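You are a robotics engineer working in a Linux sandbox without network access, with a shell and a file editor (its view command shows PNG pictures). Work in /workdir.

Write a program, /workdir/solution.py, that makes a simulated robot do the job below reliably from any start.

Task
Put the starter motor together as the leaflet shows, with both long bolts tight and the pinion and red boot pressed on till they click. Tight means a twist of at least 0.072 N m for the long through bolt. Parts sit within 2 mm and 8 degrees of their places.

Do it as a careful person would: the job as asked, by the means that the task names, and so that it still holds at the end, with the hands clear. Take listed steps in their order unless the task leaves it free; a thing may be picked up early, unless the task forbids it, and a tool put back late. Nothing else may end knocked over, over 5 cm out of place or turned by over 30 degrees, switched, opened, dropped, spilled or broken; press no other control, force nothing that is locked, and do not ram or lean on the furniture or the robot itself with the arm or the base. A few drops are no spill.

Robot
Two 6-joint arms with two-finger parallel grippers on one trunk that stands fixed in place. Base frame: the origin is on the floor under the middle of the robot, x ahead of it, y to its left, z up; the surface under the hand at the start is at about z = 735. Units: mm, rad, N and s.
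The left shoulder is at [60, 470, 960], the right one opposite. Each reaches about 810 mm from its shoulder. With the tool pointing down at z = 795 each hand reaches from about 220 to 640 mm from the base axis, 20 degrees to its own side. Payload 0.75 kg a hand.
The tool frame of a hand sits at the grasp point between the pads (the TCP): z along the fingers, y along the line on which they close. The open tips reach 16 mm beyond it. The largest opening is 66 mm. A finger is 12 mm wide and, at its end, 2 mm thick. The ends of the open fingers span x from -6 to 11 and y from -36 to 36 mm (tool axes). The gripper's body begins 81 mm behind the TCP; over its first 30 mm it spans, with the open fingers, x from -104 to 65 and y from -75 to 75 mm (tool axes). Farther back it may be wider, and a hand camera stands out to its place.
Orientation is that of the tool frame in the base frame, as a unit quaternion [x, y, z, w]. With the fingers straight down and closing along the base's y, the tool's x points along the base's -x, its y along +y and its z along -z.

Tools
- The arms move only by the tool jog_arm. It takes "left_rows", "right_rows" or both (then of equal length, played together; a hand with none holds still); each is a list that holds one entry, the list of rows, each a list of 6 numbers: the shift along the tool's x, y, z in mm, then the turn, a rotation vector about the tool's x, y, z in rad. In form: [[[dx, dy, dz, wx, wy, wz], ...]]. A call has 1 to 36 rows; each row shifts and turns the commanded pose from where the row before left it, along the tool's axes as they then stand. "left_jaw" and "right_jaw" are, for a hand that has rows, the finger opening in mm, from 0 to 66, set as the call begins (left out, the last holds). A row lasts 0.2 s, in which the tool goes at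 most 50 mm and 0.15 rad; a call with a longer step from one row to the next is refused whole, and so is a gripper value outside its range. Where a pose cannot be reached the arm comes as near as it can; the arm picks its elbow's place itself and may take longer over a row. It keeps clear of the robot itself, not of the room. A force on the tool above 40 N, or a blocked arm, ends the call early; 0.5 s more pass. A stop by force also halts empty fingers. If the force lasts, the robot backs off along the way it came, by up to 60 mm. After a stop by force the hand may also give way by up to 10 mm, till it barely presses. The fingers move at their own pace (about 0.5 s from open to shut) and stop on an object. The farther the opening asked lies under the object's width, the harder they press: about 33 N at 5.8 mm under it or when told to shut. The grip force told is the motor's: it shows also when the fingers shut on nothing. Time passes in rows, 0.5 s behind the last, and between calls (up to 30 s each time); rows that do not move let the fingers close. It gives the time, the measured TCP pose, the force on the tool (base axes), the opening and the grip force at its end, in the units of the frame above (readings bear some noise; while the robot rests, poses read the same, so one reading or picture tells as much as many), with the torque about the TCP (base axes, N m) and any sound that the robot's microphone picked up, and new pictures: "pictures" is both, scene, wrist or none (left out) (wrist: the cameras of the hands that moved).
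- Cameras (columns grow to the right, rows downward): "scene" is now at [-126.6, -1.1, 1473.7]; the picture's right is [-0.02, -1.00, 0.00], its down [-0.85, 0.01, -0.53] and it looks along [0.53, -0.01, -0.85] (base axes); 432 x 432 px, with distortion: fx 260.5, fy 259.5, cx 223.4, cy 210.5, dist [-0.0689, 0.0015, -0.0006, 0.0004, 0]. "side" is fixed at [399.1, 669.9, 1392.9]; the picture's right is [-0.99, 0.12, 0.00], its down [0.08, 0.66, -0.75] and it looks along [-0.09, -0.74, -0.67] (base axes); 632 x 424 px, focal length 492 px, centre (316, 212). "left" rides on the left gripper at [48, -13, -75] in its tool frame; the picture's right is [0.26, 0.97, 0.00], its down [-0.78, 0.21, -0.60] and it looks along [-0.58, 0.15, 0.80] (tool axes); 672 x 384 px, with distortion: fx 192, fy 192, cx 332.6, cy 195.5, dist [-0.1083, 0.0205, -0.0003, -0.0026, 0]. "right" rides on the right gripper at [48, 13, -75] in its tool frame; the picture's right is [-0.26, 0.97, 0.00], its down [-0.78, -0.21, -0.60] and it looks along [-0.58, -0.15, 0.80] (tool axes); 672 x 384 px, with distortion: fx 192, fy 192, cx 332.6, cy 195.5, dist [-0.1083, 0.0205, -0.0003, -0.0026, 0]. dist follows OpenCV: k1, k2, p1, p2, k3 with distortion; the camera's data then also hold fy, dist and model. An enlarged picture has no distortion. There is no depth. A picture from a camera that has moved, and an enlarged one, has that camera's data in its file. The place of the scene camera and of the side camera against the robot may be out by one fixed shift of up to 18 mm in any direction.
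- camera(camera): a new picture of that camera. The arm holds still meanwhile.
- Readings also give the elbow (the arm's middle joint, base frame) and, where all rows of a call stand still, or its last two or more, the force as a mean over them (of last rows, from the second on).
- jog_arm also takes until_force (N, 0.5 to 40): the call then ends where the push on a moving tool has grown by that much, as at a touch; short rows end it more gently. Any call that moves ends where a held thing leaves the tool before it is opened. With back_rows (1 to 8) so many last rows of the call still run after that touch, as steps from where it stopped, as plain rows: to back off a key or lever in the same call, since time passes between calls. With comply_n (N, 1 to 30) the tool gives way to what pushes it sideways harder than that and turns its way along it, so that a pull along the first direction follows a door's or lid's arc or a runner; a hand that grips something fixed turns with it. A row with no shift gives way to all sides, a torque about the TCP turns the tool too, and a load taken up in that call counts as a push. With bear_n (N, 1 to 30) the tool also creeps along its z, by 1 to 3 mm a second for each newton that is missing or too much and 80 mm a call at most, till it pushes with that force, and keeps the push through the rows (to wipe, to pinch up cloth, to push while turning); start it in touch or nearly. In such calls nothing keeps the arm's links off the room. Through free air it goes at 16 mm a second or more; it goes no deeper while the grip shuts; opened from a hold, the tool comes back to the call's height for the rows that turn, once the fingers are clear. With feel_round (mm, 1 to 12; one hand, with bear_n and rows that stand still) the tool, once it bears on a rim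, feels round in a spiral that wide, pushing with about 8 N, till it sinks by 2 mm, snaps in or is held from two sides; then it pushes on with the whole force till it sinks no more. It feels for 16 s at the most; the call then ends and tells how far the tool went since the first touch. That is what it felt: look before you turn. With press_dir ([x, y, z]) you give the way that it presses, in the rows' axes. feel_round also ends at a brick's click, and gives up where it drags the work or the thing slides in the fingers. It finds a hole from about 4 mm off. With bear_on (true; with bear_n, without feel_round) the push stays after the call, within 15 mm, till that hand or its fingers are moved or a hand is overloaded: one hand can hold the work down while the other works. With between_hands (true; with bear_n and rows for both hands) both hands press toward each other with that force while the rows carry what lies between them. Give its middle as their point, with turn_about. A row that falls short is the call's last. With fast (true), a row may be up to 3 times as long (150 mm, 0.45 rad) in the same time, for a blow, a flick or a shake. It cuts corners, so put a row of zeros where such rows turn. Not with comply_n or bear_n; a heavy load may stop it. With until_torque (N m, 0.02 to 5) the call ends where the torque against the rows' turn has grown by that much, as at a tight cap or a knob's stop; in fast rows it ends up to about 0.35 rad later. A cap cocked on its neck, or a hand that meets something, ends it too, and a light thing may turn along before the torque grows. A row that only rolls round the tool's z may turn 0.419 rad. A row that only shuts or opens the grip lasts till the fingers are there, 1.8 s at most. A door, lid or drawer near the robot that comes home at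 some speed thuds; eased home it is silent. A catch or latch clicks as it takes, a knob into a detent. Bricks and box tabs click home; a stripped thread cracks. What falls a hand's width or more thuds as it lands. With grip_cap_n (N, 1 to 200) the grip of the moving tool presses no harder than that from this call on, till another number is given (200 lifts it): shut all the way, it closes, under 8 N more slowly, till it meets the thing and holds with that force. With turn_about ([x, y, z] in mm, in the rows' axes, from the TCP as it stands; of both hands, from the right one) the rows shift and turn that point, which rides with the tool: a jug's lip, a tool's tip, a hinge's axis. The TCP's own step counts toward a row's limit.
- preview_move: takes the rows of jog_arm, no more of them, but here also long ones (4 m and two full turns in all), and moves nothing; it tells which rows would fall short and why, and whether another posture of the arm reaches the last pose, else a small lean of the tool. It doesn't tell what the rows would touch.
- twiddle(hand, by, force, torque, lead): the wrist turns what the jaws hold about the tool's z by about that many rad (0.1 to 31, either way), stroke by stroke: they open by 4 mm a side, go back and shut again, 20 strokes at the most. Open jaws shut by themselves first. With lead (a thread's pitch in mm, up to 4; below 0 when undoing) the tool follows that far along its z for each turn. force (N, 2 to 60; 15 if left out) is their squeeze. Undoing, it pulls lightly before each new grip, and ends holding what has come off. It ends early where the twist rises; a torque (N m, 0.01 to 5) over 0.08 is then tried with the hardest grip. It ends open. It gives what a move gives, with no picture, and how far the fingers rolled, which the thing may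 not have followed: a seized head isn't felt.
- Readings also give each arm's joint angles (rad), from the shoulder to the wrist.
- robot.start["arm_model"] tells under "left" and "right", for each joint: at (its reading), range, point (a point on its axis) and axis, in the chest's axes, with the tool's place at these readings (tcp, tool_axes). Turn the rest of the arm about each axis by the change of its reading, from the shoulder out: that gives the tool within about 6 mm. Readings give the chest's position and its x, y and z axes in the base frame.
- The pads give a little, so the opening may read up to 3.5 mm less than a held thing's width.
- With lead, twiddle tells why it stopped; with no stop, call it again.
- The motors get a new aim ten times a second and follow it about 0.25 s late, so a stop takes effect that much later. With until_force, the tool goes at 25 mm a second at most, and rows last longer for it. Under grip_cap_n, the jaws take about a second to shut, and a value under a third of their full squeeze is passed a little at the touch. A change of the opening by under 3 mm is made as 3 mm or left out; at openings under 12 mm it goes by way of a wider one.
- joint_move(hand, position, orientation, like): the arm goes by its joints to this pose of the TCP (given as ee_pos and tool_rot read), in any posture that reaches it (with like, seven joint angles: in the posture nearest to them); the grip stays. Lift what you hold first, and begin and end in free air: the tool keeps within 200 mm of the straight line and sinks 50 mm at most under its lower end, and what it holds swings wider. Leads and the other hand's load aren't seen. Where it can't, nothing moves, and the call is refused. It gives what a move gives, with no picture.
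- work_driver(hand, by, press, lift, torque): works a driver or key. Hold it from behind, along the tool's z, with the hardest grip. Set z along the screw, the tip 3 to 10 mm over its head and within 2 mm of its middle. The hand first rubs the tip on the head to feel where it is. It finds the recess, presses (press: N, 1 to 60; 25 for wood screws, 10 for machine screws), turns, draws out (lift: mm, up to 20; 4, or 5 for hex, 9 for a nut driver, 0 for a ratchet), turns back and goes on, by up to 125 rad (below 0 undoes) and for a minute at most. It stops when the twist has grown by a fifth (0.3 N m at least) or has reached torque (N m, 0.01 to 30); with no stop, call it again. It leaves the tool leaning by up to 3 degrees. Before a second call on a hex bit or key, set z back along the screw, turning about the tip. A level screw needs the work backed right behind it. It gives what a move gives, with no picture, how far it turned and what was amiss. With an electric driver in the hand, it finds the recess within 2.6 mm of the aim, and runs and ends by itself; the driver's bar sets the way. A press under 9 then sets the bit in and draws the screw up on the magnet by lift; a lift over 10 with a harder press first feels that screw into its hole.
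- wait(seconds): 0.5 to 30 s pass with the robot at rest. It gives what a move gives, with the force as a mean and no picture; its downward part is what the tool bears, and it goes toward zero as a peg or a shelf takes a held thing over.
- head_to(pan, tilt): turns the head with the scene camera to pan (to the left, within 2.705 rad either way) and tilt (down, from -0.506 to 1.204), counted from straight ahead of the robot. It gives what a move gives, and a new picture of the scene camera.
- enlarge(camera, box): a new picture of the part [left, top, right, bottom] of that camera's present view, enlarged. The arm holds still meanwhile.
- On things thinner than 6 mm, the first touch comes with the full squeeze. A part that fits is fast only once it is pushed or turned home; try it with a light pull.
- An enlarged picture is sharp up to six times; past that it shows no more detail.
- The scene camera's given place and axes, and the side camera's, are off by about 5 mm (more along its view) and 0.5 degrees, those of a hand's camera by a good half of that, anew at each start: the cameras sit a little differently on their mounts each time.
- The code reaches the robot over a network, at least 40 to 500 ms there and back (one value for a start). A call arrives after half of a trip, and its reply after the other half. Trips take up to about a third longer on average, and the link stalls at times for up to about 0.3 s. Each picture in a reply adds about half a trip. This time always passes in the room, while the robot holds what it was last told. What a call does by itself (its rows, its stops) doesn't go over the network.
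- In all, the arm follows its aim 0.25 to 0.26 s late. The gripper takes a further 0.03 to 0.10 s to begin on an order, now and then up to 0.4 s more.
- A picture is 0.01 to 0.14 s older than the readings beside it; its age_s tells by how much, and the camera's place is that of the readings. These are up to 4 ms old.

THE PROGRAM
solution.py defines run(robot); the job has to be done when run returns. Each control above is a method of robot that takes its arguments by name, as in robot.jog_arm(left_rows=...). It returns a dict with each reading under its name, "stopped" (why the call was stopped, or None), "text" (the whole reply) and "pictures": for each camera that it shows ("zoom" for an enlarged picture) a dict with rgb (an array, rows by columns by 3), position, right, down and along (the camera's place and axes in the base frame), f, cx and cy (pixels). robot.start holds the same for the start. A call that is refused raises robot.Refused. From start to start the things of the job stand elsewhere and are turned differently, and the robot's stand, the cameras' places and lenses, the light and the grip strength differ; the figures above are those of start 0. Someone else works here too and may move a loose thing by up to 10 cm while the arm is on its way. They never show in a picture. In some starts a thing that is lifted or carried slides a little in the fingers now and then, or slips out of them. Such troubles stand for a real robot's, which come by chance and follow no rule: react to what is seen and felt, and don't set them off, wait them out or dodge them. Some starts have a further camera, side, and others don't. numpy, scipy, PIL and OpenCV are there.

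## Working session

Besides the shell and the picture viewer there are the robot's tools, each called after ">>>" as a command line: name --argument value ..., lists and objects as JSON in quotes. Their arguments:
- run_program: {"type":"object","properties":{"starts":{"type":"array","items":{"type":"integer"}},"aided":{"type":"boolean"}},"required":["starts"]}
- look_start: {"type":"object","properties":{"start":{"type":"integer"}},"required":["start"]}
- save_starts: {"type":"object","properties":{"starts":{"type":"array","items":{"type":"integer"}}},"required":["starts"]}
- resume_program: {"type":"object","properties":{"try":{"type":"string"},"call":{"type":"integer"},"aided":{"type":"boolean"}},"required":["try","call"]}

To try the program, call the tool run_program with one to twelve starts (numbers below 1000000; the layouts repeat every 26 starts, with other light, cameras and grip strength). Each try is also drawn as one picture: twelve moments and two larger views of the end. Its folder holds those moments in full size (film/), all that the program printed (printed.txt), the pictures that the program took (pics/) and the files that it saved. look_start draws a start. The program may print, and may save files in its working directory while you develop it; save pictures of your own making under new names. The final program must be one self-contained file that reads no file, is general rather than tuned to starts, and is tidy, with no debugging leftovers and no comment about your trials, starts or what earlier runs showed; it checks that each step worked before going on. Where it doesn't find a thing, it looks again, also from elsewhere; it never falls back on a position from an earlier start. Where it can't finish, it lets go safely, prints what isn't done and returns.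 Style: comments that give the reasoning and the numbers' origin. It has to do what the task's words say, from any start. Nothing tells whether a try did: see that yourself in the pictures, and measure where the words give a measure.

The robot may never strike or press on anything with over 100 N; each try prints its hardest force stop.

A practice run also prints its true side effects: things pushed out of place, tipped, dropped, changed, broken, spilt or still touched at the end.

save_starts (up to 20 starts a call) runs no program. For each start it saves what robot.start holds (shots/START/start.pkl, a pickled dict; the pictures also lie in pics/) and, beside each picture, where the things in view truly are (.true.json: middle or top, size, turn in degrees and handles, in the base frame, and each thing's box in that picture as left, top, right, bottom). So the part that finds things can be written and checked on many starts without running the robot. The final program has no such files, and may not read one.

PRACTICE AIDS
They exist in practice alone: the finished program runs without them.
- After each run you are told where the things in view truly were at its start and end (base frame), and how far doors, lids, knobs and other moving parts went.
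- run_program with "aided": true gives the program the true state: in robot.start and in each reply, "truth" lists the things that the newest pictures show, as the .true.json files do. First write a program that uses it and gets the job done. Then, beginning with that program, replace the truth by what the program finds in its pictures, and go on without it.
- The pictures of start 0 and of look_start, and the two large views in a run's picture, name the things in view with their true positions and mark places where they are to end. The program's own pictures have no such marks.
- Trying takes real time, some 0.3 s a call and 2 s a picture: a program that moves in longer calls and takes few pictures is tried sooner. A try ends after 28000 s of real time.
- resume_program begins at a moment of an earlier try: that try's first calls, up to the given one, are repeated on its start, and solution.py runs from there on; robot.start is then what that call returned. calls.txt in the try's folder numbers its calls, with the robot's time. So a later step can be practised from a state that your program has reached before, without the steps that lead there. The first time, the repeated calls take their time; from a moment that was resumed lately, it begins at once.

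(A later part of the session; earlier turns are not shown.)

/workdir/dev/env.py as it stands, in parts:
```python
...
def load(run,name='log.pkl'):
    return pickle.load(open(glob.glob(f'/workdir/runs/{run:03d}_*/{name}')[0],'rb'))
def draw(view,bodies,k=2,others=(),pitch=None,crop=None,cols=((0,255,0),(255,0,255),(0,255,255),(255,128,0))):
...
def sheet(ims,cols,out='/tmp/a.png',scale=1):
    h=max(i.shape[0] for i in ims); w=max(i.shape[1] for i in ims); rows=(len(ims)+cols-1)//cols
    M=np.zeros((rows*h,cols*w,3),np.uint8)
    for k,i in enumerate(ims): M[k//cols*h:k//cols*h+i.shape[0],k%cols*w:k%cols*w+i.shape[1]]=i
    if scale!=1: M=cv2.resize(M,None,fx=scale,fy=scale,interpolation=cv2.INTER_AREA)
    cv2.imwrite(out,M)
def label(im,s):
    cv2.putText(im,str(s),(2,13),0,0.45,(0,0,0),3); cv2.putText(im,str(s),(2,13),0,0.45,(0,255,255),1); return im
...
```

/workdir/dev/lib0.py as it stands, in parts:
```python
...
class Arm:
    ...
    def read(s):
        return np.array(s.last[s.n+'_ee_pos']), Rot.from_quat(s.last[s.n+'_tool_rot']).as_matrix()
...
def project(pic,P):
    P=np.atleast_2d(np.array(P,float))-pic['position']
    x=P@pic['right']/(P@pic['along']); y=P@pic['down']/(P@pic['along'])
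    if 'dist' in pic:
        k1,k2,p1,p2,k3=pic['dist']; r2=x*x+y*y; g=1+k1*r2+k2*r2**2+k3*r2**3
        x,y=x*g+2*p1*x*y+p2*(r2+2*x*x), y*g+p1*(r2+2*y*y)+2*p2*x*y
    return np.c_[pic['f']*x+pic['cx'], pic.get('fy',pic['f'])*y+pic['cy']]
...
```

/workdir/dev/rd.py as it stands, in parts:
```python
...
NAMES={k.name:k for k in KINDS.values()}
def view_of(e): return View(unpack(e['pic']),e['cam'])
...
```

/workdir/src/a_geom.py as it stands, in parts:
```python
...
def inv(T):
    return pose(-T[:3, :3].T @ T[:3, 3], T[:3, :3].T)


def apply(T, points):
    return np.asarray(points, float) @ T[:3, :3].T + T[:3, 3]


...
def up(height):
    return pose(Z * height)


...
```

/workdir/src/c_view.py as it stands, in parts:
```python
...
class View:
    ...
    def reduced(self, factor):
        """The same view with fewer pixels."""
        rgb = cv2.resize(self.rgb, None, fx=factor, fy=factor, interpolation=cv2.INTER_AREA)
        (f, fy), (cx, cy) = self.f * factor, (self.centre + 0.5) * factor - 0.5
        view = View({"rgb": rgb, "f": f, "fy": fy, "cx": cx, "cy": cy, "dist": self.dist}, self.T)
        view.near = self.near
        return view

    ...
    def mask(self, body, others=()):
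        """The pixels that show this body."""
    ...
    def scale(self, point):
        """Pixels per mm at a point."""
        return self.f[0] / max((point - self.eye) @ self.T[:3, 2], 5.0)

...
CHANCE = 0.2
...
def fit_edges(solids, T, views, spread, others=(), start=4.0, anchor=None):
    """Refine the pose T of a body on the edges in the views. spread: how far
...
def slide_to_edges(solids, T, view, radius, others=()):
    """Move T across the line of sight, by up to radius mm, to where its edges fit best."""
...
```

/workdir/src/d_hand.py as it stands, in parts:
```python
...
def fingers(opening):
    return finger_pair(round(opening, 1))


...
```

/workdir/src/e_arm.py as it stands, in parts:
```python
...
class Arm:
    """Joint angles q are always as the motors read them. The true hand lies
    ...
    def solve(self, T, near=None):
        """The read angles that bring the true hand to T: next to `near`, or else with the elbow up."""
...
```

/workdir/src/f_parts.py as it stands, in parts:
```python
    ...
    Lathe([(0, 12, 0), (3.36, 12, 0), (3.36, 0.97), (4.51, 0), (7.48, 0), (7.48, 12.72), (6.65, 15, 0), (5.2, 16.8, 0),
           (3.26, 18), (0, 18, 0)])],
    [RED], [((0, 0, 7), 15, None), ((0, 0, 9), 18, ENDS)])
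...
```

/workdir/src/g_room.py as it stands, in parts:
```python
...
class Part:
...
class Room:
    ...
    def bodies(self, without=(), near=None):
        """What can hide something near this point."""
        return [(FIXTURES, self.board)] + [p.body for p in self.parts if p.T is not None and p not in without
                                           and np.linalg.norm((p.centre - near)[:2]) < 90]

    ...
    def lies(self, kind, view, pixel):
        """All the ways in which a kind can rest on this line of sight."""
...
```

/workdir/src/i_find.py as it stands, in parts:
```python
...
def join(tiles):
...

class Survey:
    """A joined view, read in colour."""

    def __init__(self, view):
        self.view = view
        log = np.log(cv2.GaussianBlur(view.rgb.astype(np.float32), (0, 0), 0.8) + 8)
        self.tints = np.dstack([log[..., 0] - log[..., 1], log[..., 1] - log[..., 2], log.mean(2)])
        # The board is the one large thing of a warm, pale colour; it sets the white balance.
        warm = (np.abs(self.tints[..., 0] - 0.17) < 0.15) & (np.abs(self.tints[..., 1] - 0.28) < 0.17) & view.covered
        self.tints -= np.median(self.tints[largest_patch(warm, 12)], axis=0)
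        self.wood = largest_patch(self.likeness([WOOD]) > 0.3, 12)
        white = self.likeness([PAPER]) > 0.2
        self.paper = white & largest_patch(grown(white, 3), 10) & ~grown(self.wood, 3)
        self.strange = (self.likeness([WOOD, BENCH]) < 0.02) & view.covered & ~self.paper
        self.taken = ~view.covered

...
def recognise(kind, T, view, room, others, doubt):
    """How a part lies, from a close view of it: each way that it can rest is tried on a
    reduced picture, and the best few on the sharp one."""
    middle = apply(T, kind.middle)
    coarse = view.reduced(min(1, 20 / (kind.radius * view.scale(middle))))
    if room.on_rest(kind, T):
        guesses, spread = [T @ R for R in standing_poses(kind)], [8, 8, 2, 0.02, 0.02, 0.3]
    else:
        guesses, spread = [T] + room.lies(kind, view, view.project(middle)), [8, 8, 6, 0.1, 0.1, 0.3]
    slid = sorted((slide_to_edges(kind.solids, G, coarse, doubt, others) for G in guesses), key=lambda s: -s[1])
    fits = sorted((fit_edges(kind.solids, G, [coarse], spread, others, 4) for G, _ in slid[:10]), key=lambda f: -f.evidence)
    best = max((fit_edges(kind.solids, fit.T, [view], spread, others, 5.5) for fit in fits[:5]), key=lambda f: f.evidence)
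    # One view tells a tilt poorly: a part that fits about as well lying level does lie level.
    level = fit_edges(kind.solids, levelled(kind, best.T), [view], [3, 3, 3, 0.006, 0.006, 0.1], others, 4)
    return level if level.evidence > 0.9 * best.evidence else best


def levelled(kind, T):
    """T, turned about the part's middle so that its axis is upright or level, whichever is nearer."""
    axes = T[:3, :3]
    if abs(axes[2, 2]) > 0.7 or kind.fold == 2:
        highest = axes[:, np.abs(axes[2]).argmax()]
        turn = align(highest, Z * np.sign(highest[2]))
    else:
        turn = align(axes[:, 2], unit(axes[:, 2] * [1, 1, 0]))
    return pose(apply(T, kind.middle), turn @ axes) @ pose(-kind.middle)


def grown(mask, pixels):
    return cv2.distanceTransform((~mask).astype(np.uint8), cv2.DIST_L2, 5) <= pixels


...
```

```bash
cd /workdir; cat dev/rd.py; cat dev/f2.py; cat dev/env.py; cat dev/x2.py; ls runs | tail -30
```

```text
"""rd.py RUN START [kinds|all] [pics]: print the notes of a try"""
exec(open('/workdir/dev/sc.py').read())
NAMES={k.name:k for k in KINDS.values()}
def view_of(e): return View(unpack(e['pic']),e['cam'])
def fmt(v):
    if isinstance(v,np.ndarray):
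        if len(v)==6: return '[%s|%s]'%(' '.join('%.1f'%x for x in v[:3]),' '.join('%.1f'%x for x in v[3:]/DEG))
        return '[%s]'%' '.join('%.1f'%x for x in v)
    return '%.2f'%v if isinstance(v,float) else str(v)
SKIP={'state','tag','what','kind','n','t','pic','cam','tool','w','hand','world','board','held','T','solids','length'}
def line(e): return '%d %.0fs %s %s '%(e['n'],e['t'],e['what'],(e['kind'] or '').split()[-1][:5] if e['kind'] else '')+' '.join('%s'%fmt(v) if k in('change','off','miss','share','h') else '%s=%s'%(k,fmt(v)) for k,v in e.items() if k not in SKIP)
def picture(e,k=1,crop=None):
    v=view_of(e); hand=(fingers(2*(abs(e['hand'][0,1])-1.65+1.77)),e['tool'])
    if 'T' not in e: im=draw(v,[],k)
    else:
        solids=[Placed(s,T) for n,T in e['solids'] for s in NAMES[n].solids] if 'solids' in e else NAMES[e['kind']].solids
        im=draw(v,[(solids,e['T'])],k,others=[hand],crop=crop)
    return label(im,'%d %s %.2f'%(e['n'],e['what'],e.get('share',0)))
if __name__=='__main__':
    d=loads(int(sys.argv[1]))[int(sys.argv[2])] if 0 else pickle.load(open(glob.glob('/workdir/runs/%03d_start%s/log.pkl'%(int(sys.argv[1]),sys.argv[2]))[0],'rb'))
    a,b=(map(int,sys.argv[3].split('-')) if len(sys.argv)>3 else (0,1e9)); whats=sys.argv[4].split(',') if len(sys.argv)>4 else []
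    ims=[]; low=[]
    for e in d['log']:
        if not a<=e['n']<=b: continue
        if e['tag']=='note' and e['what']=='lower': low.append('%.1f(%.1f,%.1f)'%(e['h'],*e['off'])); continue
        if e['tag']=='call' and e['text'] or e['tag']=='note':
            if low: print('   lower',*low); low=[]
        if e['tag']=='call' and e['text'] and e['name']!='joint_move': print(e['n'],e['name'],e['args'],[l[:110] for l in e['text'].split('\n') if not l.startswith(('left','right','clock','chest','head','stops so'))])
        if e['tag']=='note':
            print(line(e))
            if 'pic' in e and (e['what'] in whats or 'all' in whats): ims.append(picture(e))
    if low: print('   lower',*low)
    if ims: sheet(ims[-12:],2 if len(ims)<5 else 3,scale=1 if len(ims)<5 else .72)
exec(open('/workdir/dev/sc.py').read())
R=loads(18); R.update(loads(16)); ims=[]; rng=np.random.default_rng(0); ST={}
for s in map(int,sys.argv[1:]):
    P=true_parts(R[s]['truth']); room=Room(); room.board=P[0].T@pose([-27,0,0]); room.parts=P; print(s,end=': ')
    for l in R[s]['log']:
        if l['tag']!='part': continue
        t0=time.time(); v=View(unpack(l['pic']),l['T']); p=[p for p in P if p.truth==l['truth']][0]; k=p.kind
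        others=[(fingers(l['w']),l['tool']),(FIXTURES,room.board)]+room.bodies([p],p.centre)
        T0=pose([*rng.uniform(-5,5,2),0])@p.T
        f=recognise(k,T0,v,room,others,12)
        d=apply(f.T,k.middle)-p.centre; tilt=angle_between(f.T[:3,2],Z)/DEG
        ST.setdefault(k.name,[]).append((f.share,f.evidence,time.time()-t0))
        if np.abs(d).max()>5 or abs(tilt-p.truth['tilt'])>4 or 0 or f.share<.4:
            print(k.name.split()[-1],d.round(1),'t%.0f/%d %.2f;'%(tilt,p.truth['tilt'],f.share),end=' ')
            ims.append(label(draw(v,[(k.solids,f.T)],1,crop=(300,300)),'%d %.2f t%.0f'%(s,f.share,tilt)))
    print()
for n,a in ST.items(): a=np.array(a); print(n,a.min(0),a.max(0))
sheet(ims[:20],5)
"""exec all src parts into this namespace"""
import glob, pickle, sys, os, time
for _f in sorted(glob.glob('/workdir/src/[a-y]_*.py')):
    exec(compile(open(_f).read(), _f, 'exec'))
np.set_printoptions(precision=2,suppress=True,linewidth=170)
def load(run,name='log.pkl'):
    return pickle.load(open(glob.glob(f'/workdir/runs/{run:03d}_*/{name}')[0],'rb'))
def draw(view,bodies,k=2,others=(),pitch=None,crop=None,cols=((0,255,0),(255,0,255),(0,255,255),(255,128,0))):
    im=cv2.resize(view.rgb[...,::-1],None,fx=k,fy=k,interpolation=cv2.INTER_CUBIC)
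    allp=[]
    for i,(solids,T) in enumerate(bodies):
        p,t=visible_edges(solids,T,view,pitch or 4/view.scale(T[:3,3]),[b for j,b in enumerate(bodies) if j!=i]+list(others))
        px=(view.project(apply(T,p))+0.5)*k-0.5; allp.append(px)
        for u,v in px: cv2.circle(im,(int(u*16),int(v*16)),10,cols[i%len(cols)],-1,cv2.LINE_AA,4)
    if crop is not None and len(allp[0]):
        c=(allp[0].min(0)+allp[0].max(0))/2
        return cv2.getRectSubPix(im,crop,(float(int(c[0])),float(int(c[1]))))
    return im
def sheet(ims,cols,out='/tmp/a.png',scale=1):
    h=max(i.shape[0] for i in ims); w=max(i.shape[1] for i in ims); rows=(len(ims)+cols-1)//cols
    M=np.zeros((rows*h,cols*w,3),np.uint8)
    for k,i in enumerate(ims): M[k//cols*h:k//cols*h+i.shape[0],k%cols*w:k%cols*w+i.shape[1]]=i
    if scale!=1: M=cv2.resize(M,None,fx=scale,fy=scale,interpolation=cv2.INTER_AREA)
    cv2.imwrite(out,M)
def label(im,s):
    cv2.putText(im,str(s),(2,13),0,0.45,(0,0,0),3); cv2.putText(im,str(s),(2,13),0,0.45,(0,255,255),1); return im
def loads(run,name='log.pkl'):
    return {int(f.split('start')[1].split('/')[0]):pickle.load(open(f,'rb')) for f in sorted(glob.glob(f'/workdir/runs/{run:03d}_*/{name}'))}
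PAL=[(255,0,0),(0,160,0),(0,0,255),(200,0,200),(0,160,200),(90,90,90),(200,160,0),(0,0,0)]
def plot(series,xr,yr,w=330,h=240,title=''):
    im=np.full((h,w,3),255,np.uint8); f=lambda x,y:(int((x-xr[0])/(xr[1]-xr[0])*w),int(h-(y-yr[0])/(yr[1]-yr[0])*h))
    def ticks(r):
        s=10**np.floor(np.log10((r[1]-r[0])/3)); s*=[1,2,5][int(np.searchsorted([2,5],(r[1]-r[0])/3/s,'right'))]; return np.arange(np.ceil(r[0]/s),r[1]/s)*s
    for x in ticks(xr): cv2.line(im,f(x,yr[0]),f(x,yr[1]),(215,)*3); cv2.putText(im,'%g'%x,(f(x,0)[0],h-3),0,.33,(0,0,0))
    for y in ticks(yr): cv2.line(im,f(xr[0],y),f(xr[1],y),(215,)*3); cv2.putText(im,'%g'%y,(1,f(0,y)[1]),0,.33,(0,0,0))
    for k,s in enumerate(series):
        for x,y in s: cv2.circle(im,f(x,y),2,PAL[k%8],-1)
    cv2.putText(im,title,(30,12),0,.4,(0,0,0)); cv2.rectangle(im,(0,0),(w-1,h-1),(0,0,0)); return im
def run(robot):
    robot=Recorder(robot); job=JOB[0]=Job(robot)
    try:
        job.get_ready(); job.persist(job.set_bracket); note('begin',None,task=99)
        tall=np.vstack([apply(job.bracket.T@pose(s.seat),s.kind.cloud) for s in STEPS if s.kind in (HOUSING,COVER,BOLT,PINION)])
        cloud=job.room.cloud
        job.room.cloud=lambda without=(): np.vstack([cloud(without),tall])
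        job.carry_out(STEPS[-1]); note('end'); print('DONE')
    except Trouble as e: print('GAVE UP',e)
    except Exception as e: print(traceback.format_exc()[-700:])
    save(robot); print('cpu %.0f'%time.process_time())
035_start2
036_start2
037_start2
038_start2
039_start2
040_start2
041_start2
042_start2
043_start2
044_start2
045_start2
046_start2
047_start16
047_start26
047_start27
047_start29
047_start32
047_start39
048_start27
049_start27
050_start27
051_start27
052_start27
053_start27
054_start27
055_start27
056_start1
056_start32
056_start39
056_start8
```

```bash
cd /workdir; cat > dev/r1.py <<'E'
exec(open('/workdir/dev/rd.py').read().split("if __name__")[0])
def cases(pattern,kinds=None):
    for f in sorted(glob.glob('/workdir/runs/%s/log.pkl'%pattern)):
        d=pickle.load(open(f,'rb'))
        for e in d['log']:
            if e['tag']=='note' and e['what']=='locate' and (not kinds or e['kind'] in kinds): yield f.split('/')[-2],e
def setup(e):
    v=view_of(e); v.near=[(fingers(2*(abs(e['hand'][0,1])-1.65+1.77)),e['tool'])]
    room=Room(); room.board=e['board']; room.parts=[]
    for n,T in e['world']:
        p=Part(NAMES[n]); p.T=T; room.parts.append(p)
    k=NAMES[e['kind']]; p=min((p for p in room.parts if p.kind is k),key=lambda p:np.linalg.norm(p.T[:3,3]-e['T'][:3,3]))
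    return v,room,p
if __name__=='__main__':
  for name,e in cases('056_*',['boot']):
    v,room,p=setup(e); k=p.kind; others=room.bodies([p],p.centre); T=p.T
    middle=apply(T,k.middle); out=[]
    guesses=[T]+room.lies(k,v,v.project(middle))[:2]
    for G in guesses:
        G,_=slide_to_edges(k.solids,G,v,15,others); f=fit_edges(k.solids,G,[v],[8,8,6,.1,.1,.3],others,8)
        out.append('z%.1f s%.2f L%d'%(f.T[2,2],f.share,f.length))
    print(name,e['n'],'prior %.1f got %.1f s%.2f L%d |'%(T[2,2],e['T'][2,2],e['share'],e['length']),' | '.join(out))
E
python3 dev/r1.py
```

```text
056_start1 59 prior -0.0 got 0.0 s0.56 L630 | z0.0 s0.56 L615 | z1.0 s0.26 L615 | z-1.0 s0.18 L1026
056_start32 88 prior -0.0 got 0.0 s0.59 L612 | z0.0 s0.60 L612 | z1.0 s0.20 L651 | z-1.0 s0.19 L933
056_start32 112 prior 1.0 got -1.0 s0.39 L924 | z1.0 s0.56 L618 | z1.0 s0.55 L627 | z-1.0 s0.37 L924
056_start32 136 prior -0.0 got 0.0 s0.59 L873 | z-0.1 s0.32 L561 | z1.0 s0.24 L615 | z-1.0 s0.23 L1119
056_start32 158 prior 1.0 got -1.0 s0.40 L939 | z1.0 s0.55 L639 | z1.0 s0.56 L642 | z-1.0 s0.40 L927
056_start32 181 prior -0.0 got 0.0 s0.58 L843 | z0.0 s0.23 L624 | z1.0 s0.30 L762 | z-1.0 s0.25 L1113
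056_start32 204 prior 1.0 got -1.0 s0.40 L957 | z1.0 s0.56 L648 | z1.0 s0.56 L645 | z-1.0 s0.41 L954
056_start32 227 prior 0.0 got 0.0 s0.59 L873 | z-0.1 s0.33 L573 | z1.0 s0.26 L621 | z-1.0 s0.21 L1119
056_start32 249 prior 1.0 got -1.0 s0.39 L945 | z1.0 s0.56 L636 | z1.0 s0.57 L648 | z-1.0 s0.41 L939
056_start32 272 prior -0.0 got 0.0 s0.60 L858 | z-0.1 s0.26 L552 | z1.0 s0.23 L621 | z-1.0 s0.23 L1137
056_start32 297 prior 1.0 got -1.0 s0.39 L969 | z1.0 s0.57 L666 | z1.0 s0.55 L663 | z-1.0 s0.35 L963
056_start32 323 prior 0.0 got 0.0 s0.58 L864 | z-0.1 s0.34 L555 | z1.0 s0.21 L606 | z-1.0 s0.23 L1146
056_start32 344 prior 1.0 got -1.0 s0.41 L927 | z1.0 s0.55 L627 | z1.0 s0.56 L633 | z-1.0 s0.40 L936
056_start32 376 prior -1.0 got -1.0 s0.42 L900 | z-1.0 s0.39 L903 | z1.0 s0.57 L609 | z-1.0 s0.37 L906
056_start32 410 prior -1.0 got -1.0 s0.42 L855 | z-1.0 s0.43 L852 | z1.0 s0.46 L591 | z-1.0 s0.40 L852
056_start32 433 prior -1.0 got -1.0 s0.42 L966 | z-1.0 s0.36 L978 | z1.0 s0.58 L648 | z-1.0 s0.35 L978
056_start32 437 prior -1.0 got -1.0 s0.41 L981 | z-1.0 s0.36 L972 | z1.0 s0.57 L645 | z-1.0 s0.34 L975
056_start32 441 prior -1.0 got -1.0 s0.40 L954 | z-1.0 s0.35 L954 | z1.0 s0.57 L618 | z-1.0 s0.36 L954
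056_start39 59 prior 0.0 got 0.0 s0.62 L618 | z0.0 s0.26 L921 | z1.0 s0.25 L603 | z-1.0 s0.20 L894
056_start39 81 prior 0.0 got -0.0 s0.59 L762 | z-0.0 s0.58 L783 | z1.0 s0.21 L672 | z-1.0 s0.19 L1014
056_start39 103 prior 1.0 got -1.0 s0.42 L945 | z1.0 s0.58 L633 | z1.0 s0.57 L633 | z-1.0 s0.41 L945
056_start39 126 prior -0.0 got 0.0 s0.64 L903 | z-0.1 s0.28 L582 | z1.0 s0.27 L681 | z-1.0 s0.22 L969
056_start39 147 prior 1.0 got -1.0 s0.43 L930 | z1.0 s0.58 L681 | z1.0 s0.57 L678 | z-1.0 s0.43 L924
056_start39 171 prior -0.0 got 0.0 s0.63 L909 | z-0.1 s0.27 L576 | z1.0 s0.24 L621 | z-1.0 s0.21 L1071
056_start39 193 prior 1.0 got -1.0 s0.43 L939 | z1.0 s0.56 L666 | z1.0 s0.56 L672 | z-1.0 s0.43 L942
056_start39 215 prior 0.0 got -0.0 s0.59 L612 | z0.0 s0.31 L684 | z1.0 s0.20 L702 | z-1.0 s0.17 L948
056_start39 238 prior 1.0 got -1.0 s0.43 L927 | z1.0 s0.56 L687 | z1.0 s0.56 L675 | z-1.0 s0.44 L933
056_start39 259 prior -1.0 got -1.0 s0.41 L876 | z-1.0 s0.40 L867 | z1.0 s0.57 L594 | z-1.0 s0.43 L864
056_start39 281 prior -0.0 got 0.0 s0.64 L915 | z0.3 s0.36 L630 | z1.0 s0.22 L636 | z-1.0 s0.20 L1002
056_start39 303 prior 1.0 got -1.0 s0.43 L924 | z1.0 s0.57 L669 | z1.0 s0.57 L660 | z-1.0 s0.44 L924
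056_start39 326 prior 0.0 got 0.0 s0.64 L900 | z-0.1 s0.27 L591 | z1.0 s0.20 L684 | z-1.0 s0.17 L1083
056_start39 349 prior 1.0 got -1.0 s0.43 L936 | z1.0 s0.57 L681 | z1.0 s0.57 L678 | z-1.0 s0.44 L942
056_start39 373 prior -0.0 got 0.0 s0.63 L906 | z0.3 s0.31 L621 | z1.0 s0.15 L594 | z-1.0 s0.21 L1050
056_start39 397 prior 1.0 got -1.0 s0.42 L939 | z1.0 s0.56 L663 | z1.0 s0.56 L672 | z-1.0 s0.44 L933
056_start39 420 prior -0.0 got 0.0 s0.63 L930 | z-0.1 s0.32 L588 | z1.0 s0.21 L621 | z-1.0 s0.21 L1017
056_start39 442 prior 1.0 got -1.0 s0.43 L930 | z1.0 s0.56 L681 | z1.0 s0.56 L678 | z-1.0 s0.44 L942
056_start39 465 prior -0.0 got 0.0 s0.63 L909 | z0.3 s0.29 L633 | z1.0 s0.21 L630 | z-1.0 s0.21 L960
056_start39 490 prior 1.0 got -1.0 s0.43 L954 | z1.0 s0.55 L669 | z1.0 s0.56 L675 | z-1.0 s0.43 L951
056_start39 512 prior 0.0 got -0.0 s0.57 L615 | z0.1 s0.47 L702 | z1.0 s0.18 L687 | z-1.0 s0.16 L954
056_start39 532 prior 1.0 got -1.0 s0.44 L924 | z1.0 s0.57 L672 | z1.0 s0.55 L666 | z-1.0 s0.44 L918
056_start39 554 prior 0.0 got 0.0 s0.62 L927 | z-0.1 s0.33 L576 | z1.0 s0.21 L681 | z-1.0 s0.18 L1080
056_start39 577 prior 1.0 got -1.0 s0.43 L933 | z1.0 s0.56 L687 | z1.0 s0.55 L687 | z-1.0 s0.44 L939
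056_start39 602 prior 0.0 got -0.0 s0.59 L600 | z0.0 s0.32 L705 | z1.0 s0.18 L672 | z-1.0 s0.19 L933
056_start39 625 prior 1.0 got -1.0 s0.43 L942 | z1.0 s0.56 L672 | z1.0 s0.56 L669 | z-1.0 s0.44 L942
056_start39 651 prior 0.0 got -0.0 s0.59 L603 | z0.0 s0.31 L666 | z1.0 s0.21 L723 | z-1.0 s0.17 L951
056_start39 672 prior 1.0 got -1.0 s0.43 L918 | z1.0 s0.56 L666 | z1.0 s0.56 L663 | z-1.0 s0.43 L921
056_start39 694 prior 0.0 got -0.0 s0.58 L618 | z0.0 s0.31 L651 | z1.0 s0.18 L675 | z-1.0 s0.17 L939
056_start39 718 prior 1.0 got -1.0 s0.43 L915 | z1.0 s0.57 L672 | z1.0 s0.57 L669 | z-1.0 s0.44 L927
056_start39 740 prior 0.0 got 0.0 s0.63 L912 | z-0.2 s0.33 L585 | z1.0 s0.19 L645 | z-1.0 s0.21 L981
056_start39 762 prior 1.0 got -1.0 s0.44 L924 | z1.0 s0.56 L678 | z1.0 s0.55 L678 | z-1.0 s0.44 L930
056_start39 785 prior -0.0 got -0.0 s0.59 L621 | z0.0 s0.32 L696 | z1.0 s0.18 L693 | z-1.0 s0.17 L954
056_start39 806 prior 1.0 got -1.0 s0.43 L939 | z1.0 s0.56 L672 | z1.0 s0.56 L669 | z-1.0 s0.43 L942
056_start8 84 prior 0.0 got 0.0 s0.54 L684 | z-0.0 s0.55 L696 | z1.0 s0.23 L687 | z-1.0 s0.17 L1038
056_start8 114 prior 1.0 got 1.0 s0.59 L642 | z1.0 s0.59 L633 | z1.0 s0.58 L639 | z-1.0 s0.43 L963
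```

```bash
cd /workdir; python3 dev/rd.py 56 32 300-400 | cut -c1-220; grep -n "" runs/056_start32/calls.txt | sed -n 355,364p | cut -c1-400
```

```text
302 806s grasp boot [-0.1 0.8 -0.1]
304 810s shut boot width=11.70
307 812s hold boot [1.3 -0.0 -0.2|1.6 0.3 -1.7] 0.39
311 824s hold boot [-0.5 0.1 1.3|1.3 0.1 -1.7] 0.39
319 839s trouble  why=there is no way to take hold of the boot
323 850s locate boot 0.58
323 850s detour boot cost=17.71 arm=right lean=36
325 871s pregrasp boot 0.57
327 876s grasp boot [0.1 0.0 -0.3]
329 879s shut boot width=12.90
331 881s hold boot [-2.2 -0.2 1.9|-0.0 -0.5 0.1] 0.50
334 891s hold boot [0.0 0.1 0.0|-0.6 0.1 0.0] 0.51
344 910s locate boot 0.41
344 910s detour boot cost=51.78 arm=right lean=135
346 930s pregrasp boot 0.39
348 934s grasp boot [0.3 0.0 0.3]
350 938s shut boot width=12.10
353 940s hold boot [-2.9 -0.3 3.0|0.0 1.3 0.5] 0.31
357 954s hold boot [0.2 -0.0 -0.9|0.5 -0.0 0.5] 0.29
357 954s trouble  why=the boot is not seen in the fingers
360 jog_arm {} ['stopped in row 16 (right hand): the force on the tool passed its limit at 40 N (the readings are from after th']
360 963s trouble  why=the right arm stopped: stopped in row 16 (right hand): the force on the tool passed its limit at 40 N (the readings are from after the stop); the commanded pose is now the measured one
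366 976s hold boot [-9.4 2.1 -8.3|-0.6 8.0 0.2] 0.39
376 1000s locate boot 0.42
378 1007s locate cover 0.06
389 1038s locate cover 0.55
389 1038s detour cover cost=7.61 arm=right lean=18
391 1044s pregrasp cover 0.51
394 1050s grasp cover [0.2 -0.3 -0.1]
396 1052s shut cover width=24.60
398 1056s hold cover [-1.1 -0.1 -0.4|-0.5 0.1 -0.3] 0.50
400 1062s hold cover [0.9 0.0 2.4|-0.2 0.5 -0.6] 0.50
355:355 953.9 s jog_arm
356:356 954.1 s enlarge
357:357 954.6 s enlarge
358:358 956.4 s jog_arm
359:359 958.6 s jog_arm
360:360 962.7 s jog_arm
361:361 964.0 s jog_arm
362:362 965.0 s joint_move
363:363 967.2 s jog_arm
364:364 975.5 s jog_arm
```

```bash
cd /workdir; cp -r src bak/src_7; python3 - <<'E'
import re
p='src/i_find.py'; s=open(p).read()
old=s[s.index("    slid = sorted((slide_to_edges(kind.solids, G, coarse"):s.index("def levelled(")]
new='''    slid = sorted((slide_to_edges(kind.solids, G, coarse, doubt, others) for G in guesses), key=lambda s: -s[1])
    fits = sorted((fit_edges(kind.solids, G, [coarse], spread, others, 4) for G in shortlist([G for G, _ in slid], 10)),
                  key=lambda f: -f.evidence)
    best = max((fit_edges(kind.solids, G, [view], spread, others, 5.5) for G in shortlist([f.T for f in fits], 5)), key=proof)
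    # One view tells a tilt poorly: a part that fits about as well lying level does lie level.
    level = fit_edges(kind.solids, levelled(kind, best.T), [view], [3, 3, 3, 0.006, 0.006, 0.1], others, 4)
    return level if level.evidence > 0.9 * best.evidence else best


def shortlist(poses, count):
    """The first few of these poses, and of the rest the first that stands, lies or is upside down."""
    ways = [round(T[2, 2]) for T in poses]
    return [T for i, T in enumerate(poses) if i < count or ways[i] not in ways[:i]]


def proof(fit):
    """Evidence among poses of the right part: the wrong way up, it still shares its outline with the right way."""
    return (fit.share - 1.5 * CHANCE) * fit.length


'''
s=s.replace(old,new); open(p,'w').write(s)
E
cat > dev/r2.py <<'E'
exec(open('/workdir/dev/r1.py').read().split("if __name__")[0])
n=0
for pat in sys.argv[1:]:
  for i,(name,e) in enumerate(cases(pat)):
    if pat.startswith('056') and i%3: continue
    v,room,p=setup(e); k=p.kind; t0=time.time()
    f=recognise(k,p.T,v,room,room.bodies([p],p.centre),15); n+=1
    if abs(f.T[2,2]-e['T'][2,2])>.2 or abs(f.share-e['share'])>.04 or np.linalg.norm(apply(f.T,k.middle)-apply(e['T'],k.middle))>1.5:
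        print(name,e['n'],k.name,'prior %.1f was %.1f s%.2f now %.1f s%.2f  %.1fs'%(p.T[2,2],e['T'][2,2],e['share'],f.T[2,2],f.share,time.time()-t0))
print(n)
E
(python3 dev/r2.py '056_*' > /tmp/o1 2>&1 &) ; time python3 dev/r2.py '047_*'; cat /tmp/o1
```

```text
Traceback (most recent call last):
  File "/workdir/dev/r2.py", line 1, in <module>
    exec(open('/workdir/dev/r1.py').read().split("if __name__")[0])
    ~~~~^^^^^^^^^^^^^^^^^^^^^^^^^^^^^^^^^^^^^^^^^^^^^^^^^^^^^^^^^^^
  File "<string>", line 1
    exec(open('/workdir/dev/rd.py').read().split("
                                                 ^
SyntaxError: unterminated string literal (detected at line 1)Traceback (most recent call last):
  File "/workdir/dev/r2.py", line 1, in <module>
    exec(open('/workdir/dev/r1.py').read().split("if __name__")[0])
    ~~~~^^^^^^^^^^^^^^^^^^^^^^^^^^^^^^^^^^^^^^^^^^^^^^^^^^^^^^^^^^^
  File "<string>", line 1
    exec(open('/workdir/dev/rd.py').read().split("
                                                 ^
SyntaxError: unterminated string literal (detected at line 1)

real	0m0.031s
user	0m0.027s
sys	0m0.004s
```

```bash
cd /workdir; cat > /tmp/q.py <<'E'
exec(open('/workdir/dev/rd.py').read().split("if __name__")[0])
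d=pickle.load(open('/workdir/runs/056_start32/log.pkl','rb'))
for e in d['log']:
    if e['tag']=='call' and 350<=e['n']<=364:
        r=e['reply']; print(e['n'],e['name'],r['right_ee_pos'],r['right_joint angles'],r['right_contact_force'],r['right_elbow'])
        if e['n']==360: print(e['text'][:900])
    if e['tag']=='note' and e['n']==357 and 'state' in e:
        S=e['state']; print(S['hold']['rest']['source'],S['hold']['rest']['in_tool'], S['board'])
print(d['start']['arm_model']['right']['range'])
E
python3 /tmp/q.py; ls runs/056_start32/ runs/056_start32/film
```

```text
350 jog_arm [354.9, -210.6, 761.3] [0.541, 0.934, 0.0, 1.319, 0.361, 1.606, -2.784] [2.0, 1.8, 0.1] [296.9, -328.1, 1091.1]
351 jog_arm [353.8, -210.9, 780.4] [0.541, 0.888, 0.0, 1.335, 0.365, 1.635, -2.773] [-1.9, -1.1, -0.3] [292.0, -331.0, 1103.0]
354 jog_arm [402.4, -246.4, 854.9] [0.29, 0.59, 0.0, 1.602, 0.634, 1.422, 0.122] [4.4, 1.6, -2.6] [267.2, -407.9, 1176.0]
355 jog_arm [415.0, -258.9, 782.9] [0.23, 0.716, 0.0, 1.667, 0.728, 1.218, 0.684] [-2.0, 0.7, -0.8] [296.1, -415.0, 1147.0]
[[   1.      0.     -0.02  363.31]
 [   0.     -1.      0.01 -221.42]
 [  -0.02   -0.01   -1.    757.56]
 [   0.      0.      0.      1.  ]] [[ 0.69 -0.01  0.72 -3.31]
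 [ 0.01  1.    0.01 -0.31]
 [-0.72  0.    0.69 13.15]
 [ 0.    0.    0.    1.  ]] [[  1.    -0.03   0.   435.64]
 [  0.03   1.     0.     1.97]
 [  0.     0.     1.   745.  ]
 [  0.     0.     0.     1.  ]]
358 jog_arm [415.2, -258.8, 783.1] [0.23, 0.716, 0.0, 1.667, 0.728, 1.218, 0.684] [0.2, 0.1, -1.1] [296.1, -415.0, 1147.0]
359 jog_arm [415.6, -258.6, 801.0] [0.23, 0.674, 0.0, 1.67, 0.719, 1.244, 0.712] [0.7, 0.0, -0.7] [287.9, -417.0, 1157.1]
360 jog_arm [422.9, -1.2, 882.8] [0.602, 1.1, 0.0, 1.285, 2.016, 1.559, 0.281] [2.9, 5.9, 3.2] [301.8, -303.0, 1042.9]
clock: 962.7
left_ee_pos: [306.1, 526.2, 962.4]
left_tool_rot: [0.141, 0.99, 0.013, 0.005]
left_contact_force: [0.6, 0.0, 0.6]
left_wrist_torque: [-0.02, 0.0, 0.02]
left_grip_width: 65.9
left_grip_force: 0.1
left_joint angles: [-0.208, -0.305, 0.0, 2.222, -0.023, 1.206, -0.482]
left_elbow: [27.0, 463.0, 1264.0]
right_ee_pos: [422.9, -1.2, 882.8]
right_tool_rot: [0.257, 0.539, 0.611, -0.519]
right_contact_force: [2.9, 5.9, 3.2]
right_wrist_torque: [0.19, -0.11, 0.12]
right_grip_width: 12.1
right_grip_force: 4.5
right_joint angles: [0.602, 1.1, 0.0, 1.285, 2.016, 1.559, 0.281]
right_elbow: [301.8, -303.0, 1042.9]
right hand out of reach, approached as far as the arm can: row 16 (row 16: joint 2 at its end (1 is at the shoulder); short by 6.0 mm and 0.035 rad)
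right joints allow a turn about the tool's z of: [2.618, -3.316]
chest position: [-0.1, 0.1, 960.0]
chest axes: [[1.0, 0.0001, 0.000
361 jog_arm [423.0, -1.7, 882.7] [0.602, 1.098, 0.0, 1.285, 2.014, 1.557, 0.283] [2.4, 4.5, 1.9] [302.8, -303.0, 1044.0]
362 joint_move [423.4, -1.8, 882.7] [0.602, 1.098, 0.0, 1.285, 2.014, 1.559, 0.283] [-0.1, -0.1, -0.5] [303.0, -303.8, 1044.0]
363 jog_arm [422.5, -2.5, 899.6] [0.602, 1.056, 0.0, 1.311, 2.014, 1.557, 0.298] [-1.6, -1.6, 0.2] [298.9, -306.2, 1055.9]
364 jog_arm [359.6, -211.1, 780.8] [0.532, 0.918, 0.0, 1.285, 0.367, 1.681, -2.78] [0.2, 0.5, -0.4] [297.1, -331.0, 1095.1]
[[-3.05433, 3.05433], [-1.81514, 1.22173], [0.0, 0.0], [0.03491, 3.10669], [-3.05433, 3.05433], [-1.8326, 2.19911], [-3.05433, 3.05433]]
runs/056_start32/:
calls.txt
film
film.png
log.pkl
pics
printed.txt
solution.py

runs/056_start32/film:
00_0s.png
01_35s.png
02_82s.png
03_117s.png
04_166s.png
05_228s.png
06_362s.png
07_449s.png
08_632s.png
09_801s.png
10_1056s.png
11_1143s.png
```

```bash
cd /workdir; cat > /tmp/q.py <<'E'
exec(open('/workdir/dev/rd.py').read().split("if __name__")[0])
d=pickle.load(open('/workdir/runs/056_start32/log.pkl','rb'))
class R: start=d['start']
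a=Arm(R,'right')
S=[e['state'] for e in d['log'] if e['tag']=='note' and e['n']==357 and 'state' in e][-1]
vars(a).update(S['arms'][1]); h=S['hold']['rest']
for z in (20,35,50,70): print(a.solve(up(z)@h['source']@inv(h['in_tool'])))
E
python3 /tmp/q.py
sed -i 's/^exec(open(.\/workdir\/dev\/r1.py.).read().split("if __name__")\[0\])/exec(open("\/workdir\/dev\/r1.py").read().rsplit("if __name__",1)[0])/' dev/r2.py
(python3 dev/r2.py '056_*' > /tmp/o1 2>&1 &) ; time python3 dev/r2.py '047_*'; cat /tmp/o1
```

```text
[ 0.53  0.92  1.29  0.37  1.67 -2.78]
[ 0.53  0.88  1.29  0.37  1.7  -2.77]
[ 0.53  0.85  1.3   0.37  1.72 -2.76]
[ 0.53  0.81  1.3   0.37  1.76 -2.75]
047_start29 297 housing prior 1.0 was 0.0 s0.52 now 0.0 s0.36  0.3s
047_start29 309 housing prior -0.1 was -0.1 s0.51 now -0.1 s0.38  0.3s
047_start29 315 housing prior -0.1 was -0.1 s0.51 now -0.0 s0.38  0.3s
047_start29 321 housing prior -0.1 was -0.1 s0.50 now -0.1 s0.36  0.3s
047_start29 327 housing prior -0.1 was -0.0 s0.51 now -0.0 s0.36  0.3s
047_start29 333 housing prior -0.0 was -0.0 s0.51 now -0.0 s0.37  0.3s
047_start29 339 housing prior -0.0 was -0.0 s0.50 now -0.0 s0.38  0.3s
047_start39 179 brush prior 1.0 was -0.0 s0.11 now -1.0 s0.13  0.7s
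76
21
real	0m30.346s
user	0m30.066s
sys	0m0.346s
```

```bash
cd /workdir; cat > /tmp/q.py <<'E'
exec(open('/workdir/dev/r1.py').read().rsplit("if __name__",1)[0])
def dbg(pat,n):
    name,e=[c for c in cases(pat) if c[1]['n']==n][0]
    view,room,p=setup(e); kind=p.kind; T=p.T; others=room.bodies([p],p.centre); doubt=15
    middle = apply(T, kind.middle)
    coarse = view.reduced(min(1, 20 / (kind.radius * view.scale(middle))))
    guesses, spread = [T] + room.lies(kind, view, view.project(middle)), [8, 8, 6, 0.1, 0.1, 0.3]
    slid = sorted((slide_to_edges(kind.solids, G, coarse, doubt, others) for G in guesses), key=lambda s: -s[1])
    print([('%.1f'%G[2,2],round(s)) for G,s in slid])
    fits = sorted((fit_edges(kind.solids, G, [coarse], spread, others, 4) for G in shortlist([G for G, _ in slid], 10)),key=lambda f: -f.evidence)
    print([('%.1f'%f.T[2,2],round(f.share,2),f.length) for f in fits])
    F=[fit_edges(kind.solids, G, [view], spread, others, 5.5) for G in shortlist([f.T for f in fits], 5)]
    print([('%.1f'%f.T[2,2],round(f.share,2),f.length) for f in F])
    best=max(F,key=proof)
    level = fit_edges(kind.solids, levelled(kind, best.T), [view], [3, 3, 3, 0.006, 0.006, 0.1], others, 4); print(level.share,level.length)
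    return [label(draw(view,[(kind.solids,f.T)],1,crop=(380,380)),'%.1f %.2f'%(f.T[2,2],f.share)) for f in (best,[f for f in F if f.T[2,2]>.5][0])]
sheet(dbg('056_start32',112)+dbg('047_start29',297),2)
E
rm -f /tmp/a.png; python3 /tmp/q.py
```

```text
[('-1.0', 30), ('0.0', 23), ('1.0', 23), ('1.0', 22), ('0.0', 22), ('0.0', 20), ('0.0', 16), ('0.0', 15), ('0.0', 14), ('0.0', 13), ('0.0', 13), ('0.0', 12), ('0.0', 11), ('0.0', 10), ('0.0', 8), ('0.0', 8), ('0.0', 8), ('0.0', 7), ('0.0', 7), ('0.0', 6), ('0.0', 6), ('0.0', 6), ('0.0', 4)]
[('1.0', np.float64(0.6), 243), ('-1.0', np.float64(0.46), 357), ('1.0', np.float64(0.59), 240), ('0.3', np.float64(0.46), 270), ('-0.2', np.float64(0.43), 231), ('-0.2', np.float64(0.39), 228), ('-0.2', np.float64(0.39), 225), ('-0.1', np.float64(0.3), 360), ('-0.1', np.float64(0.3), 345), ('-0.1', np.float64(0.29), 354)]
[('1.0', np.float64(0.4), 630), ('-1.0', np.float64(0.4), 924), ('1.0', np.float64(0.43), 642), ('0.3', np.float64(0.32), 705), ('-0.2', np.float64(0.32), 585)]
0.3974130914057935 924
[('0.0', 5), ('0.0', 1), ('0.0', 0), ('0.0', -1), ('0.0', -2), ('0.0', -2), ('0.0', -3), ('0.0', -3), ('0.0', -3), ('0.0', -3), ('0.0', -3), ('0.0', -4), ('0.0', -5), ('0.0', -5), ('0.0', -5), ('0.0', -7), ('0.0', -8), ('0.0', -8), ('0.0', -9), ('0.0', -9), ('1.0', -11), ('1.0', -12)]
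[('-0.0', np.float64(0.44), 195), ('0.0', np.float64(0.43), 204), ('0.0', np.float64(0.45), 174), ('-0.0', np.float64(0.26), 255), ('1.0', np.float64(0.23), 384), ('0.1', np.float64(0.23), 261), ('0.1', np.float64(0.23), 225), ('0.0', np.float64(0.21), 276), ('-0.0', np.float64(0.17), 231), ('0.0', np.float64(0.15), 180), ('0.0', np.float64(0.15), 246)]
[('-0.0', np.float64(0.33), 972), ('-0.0', np.float64(0.32), 969), ('0.0', np.float64(0.36), 906), ('-0.0', np.float64(0.07), 1146), ('1.0', np.float64(0.08), 1827)]
0.3144693418464161 825
```

View /tmp/a.png

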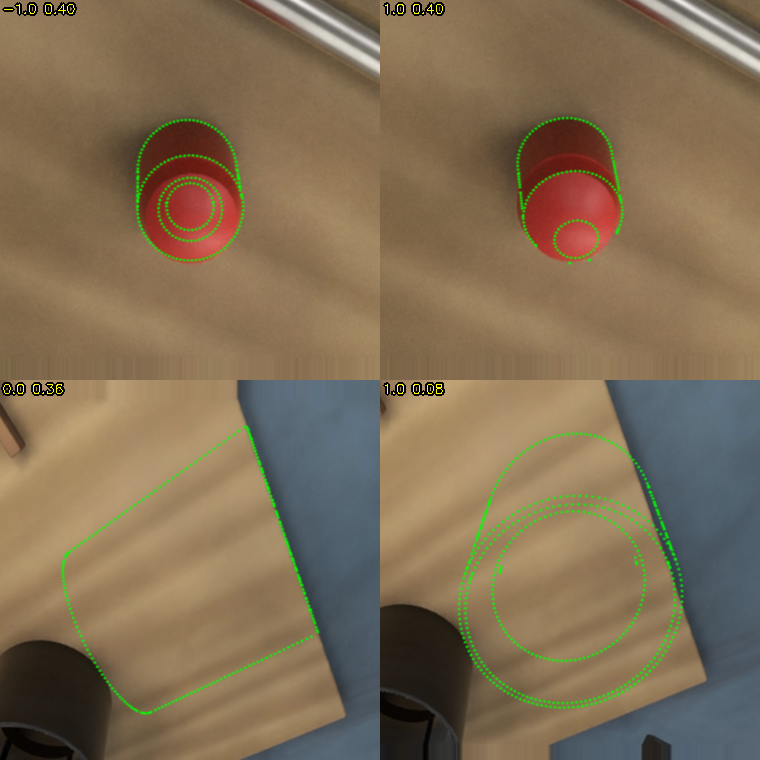

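```bash
cd /workdir; python3 - <<'E'
p='src/i_find.py'; s=open(p).read()
old=s[s.index("    best = max((fit_edges(kind.solids, G, [view], spread, others, 5.5) for G in shortlist"):s.index("def shortlist(")]
new='''    free = [fit_edges(kind.solids, G, [view], spread, others, 5.5) for G in shortlist([f.T for f in fits], 5)]
    # One view tells a tilt poorly: a part that fits about as well lying level does lie level.
    level = [fit_edges(kind.solids, levelled(kind, G), [view], [3, 3, 3, 0.006, 0.006, 0.1], others, 8)
             for G in shortlist([f.T for f in sorted(free, key=proof, reverse=True)], 1)]
    best, level = max(free, key=proof), max(level, key=proof)
    return level if proof(level) > 0.87 * proof(best) else best


def stands_out(view, body, others):
    """Whether what lies inside a body's outline differs in colour from what lies round it. Grain
    and shadows can pass for a plain part's edges, but they change the hue by less than 7 %."""
    view = view.reduced(0.5)
    inside, colours = view.mask(body, [*others, *view.near]), tints(view.rgb)
    rim = grown(inside, 10) & ~grown(view.mask(body), 3)
    if not inside.any() or not rim.any():
        return False
    return np.median(np.abs((colours[inside] - np.median(colours[rim], axis=0)) * [1, 1, 0.15]).max(1)) > 0.07


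'''
s=s.replace(old,new)
old=s[s.index("        log = np.log(cv2.GaussianBlur(view.rgb"):s.index("        # The board is the one large thing")]
s=s.replace(old,"        self.tints = tints(view.rgb)\n")
s=s.replace('''class Survey:
''','''def tints(rgb):
    """Colours in the form that the paints are given in."""
    log = np.log(cv2.GaussianBlur(rgb.astype(np.float32), (0, 0), 0.8) + 8)
    return np.dstack([log[..., 0] - log[..., 1], log[..., 1] - log[..., 2], log.mean(2)])


class Survey:
''')
open(p,'w').write(s)
p='src/f_parts.py'; s=open(p).read()
s=s.replace("(3.26, 18), (0, 18, 0)])]","(3.26, 18, 0), (0, 18, 0)])]"); open(p,'w').write(s)
E
cat > dev/r2.py <<'E'
exec(open('/workdir/dev/r1.py').read().rsplit("if __name__",1)[0])
n=0; C={}
def contrast(view,body,others):
    view = view.reduced(0.5)
    inside, colours = view.mask(body, [*others, *view.near]), tints(view.rgb)
    rim = grown(inside, 10) & ~grown(view.mask(body), 3)
    return np.median(np.abs((colours[inside] - np.median(colours[rim], axis=0)) * [1, 1, 0.15]).max(1))
for pat in sys.argv[1:]:
  for i,(name,e) in enumerate(cases(pat)):
    if pat.startswith('056') and i%3: continue
    v,room,p=setup(e); k=p.kind; t0=time.time(); o=room.bodies([p],p.centre)
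    f=recognise(k,p.T,v,room,o,15); n+=1; c=contrast(v,(k.solids,f.T),o)
    C.setdefault(k.name,[]).append('%.2f/%.2f'%(f.share,c))
    if abs(f.T[2,2]-e['T'][2,2])>.2 or abs(f.share-e['share'])>.08 or np.linalg.norm(apply(f.T,k.middle)-apply(e['T'],k.middle))>1.5:
        print(name,e['n'],k.name,'prior %.1f was %.1f s%.2f now %.1f s%.2f  %.1fs'%(p.T[2,2],e['T'][2,2],e['share'],f.T[2,2],f.share,time.time()-t0))
for k,v in C.items(): print(k,*v)
E
(python3 dev/r2.py '056_*' > /tmp/o1 2>&1 &) ; time python3 dev/r2.py '047_*'; cat /tmp/o1
```

```text
047_start29 297 housing prior 1.0 was 0.0 s0.52 now 0.0 s0.36  0.4s
047_start29 309 housing prior -0.1 was -0.1 s0.51 now -0.1 s0.35  0.4s
047_start29 315 housing prior -0.1 was -0.1 s0.51 now -0.0 s0.37  0.4s
047_start29 321 housing prior -0.1 was -0.1 s0.50 now -0.1 s0.35  0.4s
047_start29 327 housing prior -0.1 was -0.0 s0.51 now -0.0 s0.37  0.4s
047_start29 333 housing prior -0.0 was -0.0 s0.51 now -0.0 s0.36  0.4s
047_start29 339 housing prior -0.0 was -0.0 s0.50 now -0.0 s0.35  0.4s
047_start32 900 boot prior -0.0 was 0.0 s0.58 now 0.0 s0.66  0.9s
047_start39 179 brush prior 1.0 was -0.0 s0.11 now -1.0 s0.13  0.8s
047_start39 817 boot prior -0.0 was 0.0 s0.61 now 0.0 s0.70  0.4s
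bearing 0.68/0.23 0.66/0.28 0.69/0.25 0.67/0.30 0.66/0.25 0.68/0.24
brush holder 0.62/0.22 0.64/0.24 0.60/0.26 0.61/0.25 0.60/0.24 0.63/0.22
brush 0.70/0.24 0.65/0.17 0.68/0.16 0.67/0.24 0.63/0.23 0.68/0.23 0.63/0.19 0.72/0.22 0.63/0.18 0.66/0.19 0.72/0.22 0.69/0.23 0.67/0.24 0.13/0.03 0.70/0.24
armature 0.58/0.37 0.56/0.35 0.57/0.33 0.54/0.32 0.50/0.24 0.57/0.14
seal ring 0.65/0.56 0.68/0.61 0.64/0.64 0.65/0.63 0.63/0.63 0.65/0.63
housing 0.58/0.21 0.59/0.23 0.36/0.03 0.35/0.03 0.37/0.03 0.35/0.03 0.37/0.03 0.36/0.03 0.35/0.03 0.61/0.20 0.61/0.24
shim 0.62/0.46 0.64/0.45 0.59/0.45 0.63/0.22
nose cover 0.54/0.26 0.54/0.25 0.52/0.25 0.58/0.25
through bolt 0.66/0.26 0.65/0.26 0.67/0.23 0.69/0.24 0.65/0.25 0.67/0.24 0.68/0.24 0.67/0.25
end bracket 0.62/0.28 0.62/0.28 0.60/0.25 0.59/0.25
pinion 0.57/0.12 0.59/0.25
boot 0.66/0.78 0.66/0.79 0.70/0.86 0.68/0.82
056_start32 158 boot prior 1.0 was -1.0 s0.40 now 1.0 s0.69  0.4s
056_start32 297 boot prior 1.0 was -1.0 s0.39 now 1.0 s0.71  0.4s
056_start32 376 boot prior -1.0 was -1.0 s0.42 now 1.0 s0.72  0.4s
056_start32 410 boot prior -1.0 was -1.0 s0.42 now 1.0 s0.71  0.5s
056_start32 437 boot prior -1.0 was -1.0 s0.41 now 1.0 s0.72  0.5s
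056_start39 147 boot prior 1.0 was -1.0 s0.43 now 1.0 s0.70  0.5s
056_start39 349 boot prior 1.0 was -1.0 s0.43 now 1.0 s0.70  0.4s
056_start39 490 boot prior 1.0 was -1.0 s0.43 now 1.0 s0.70  0.4s
056_start39 625 boot prior 1.0 was -1.0 s0.43 now 1.0 s0.70  0.4s
056_start39 762 boot prior 1.0 was -1.0 s0.44 now 1.0 s0.70  0.4s
056_start8 114 boot prior 1.0 was 1.0 s0.59 now 1.0 s0.70  0.4s
boot 0.62/0.82 0.67/0.80 0.69/0.72 0.59/0.84 0.71/0.71 0.72/1.03 0.71/1.03 0.72/1.02 0.57/0.85 0.70/0.74 0.58/0.86 0.63/0.88 0.70/0.74 0.64/0.88 0.70/0.74 0.63/0.88 0.70/0.73 0.59/0.86 0.70/0.74 0.70/0.80
end bracket 0.62/0.25
real	0m36.713s
user	0m40.190s
sys	0m0.272s
```

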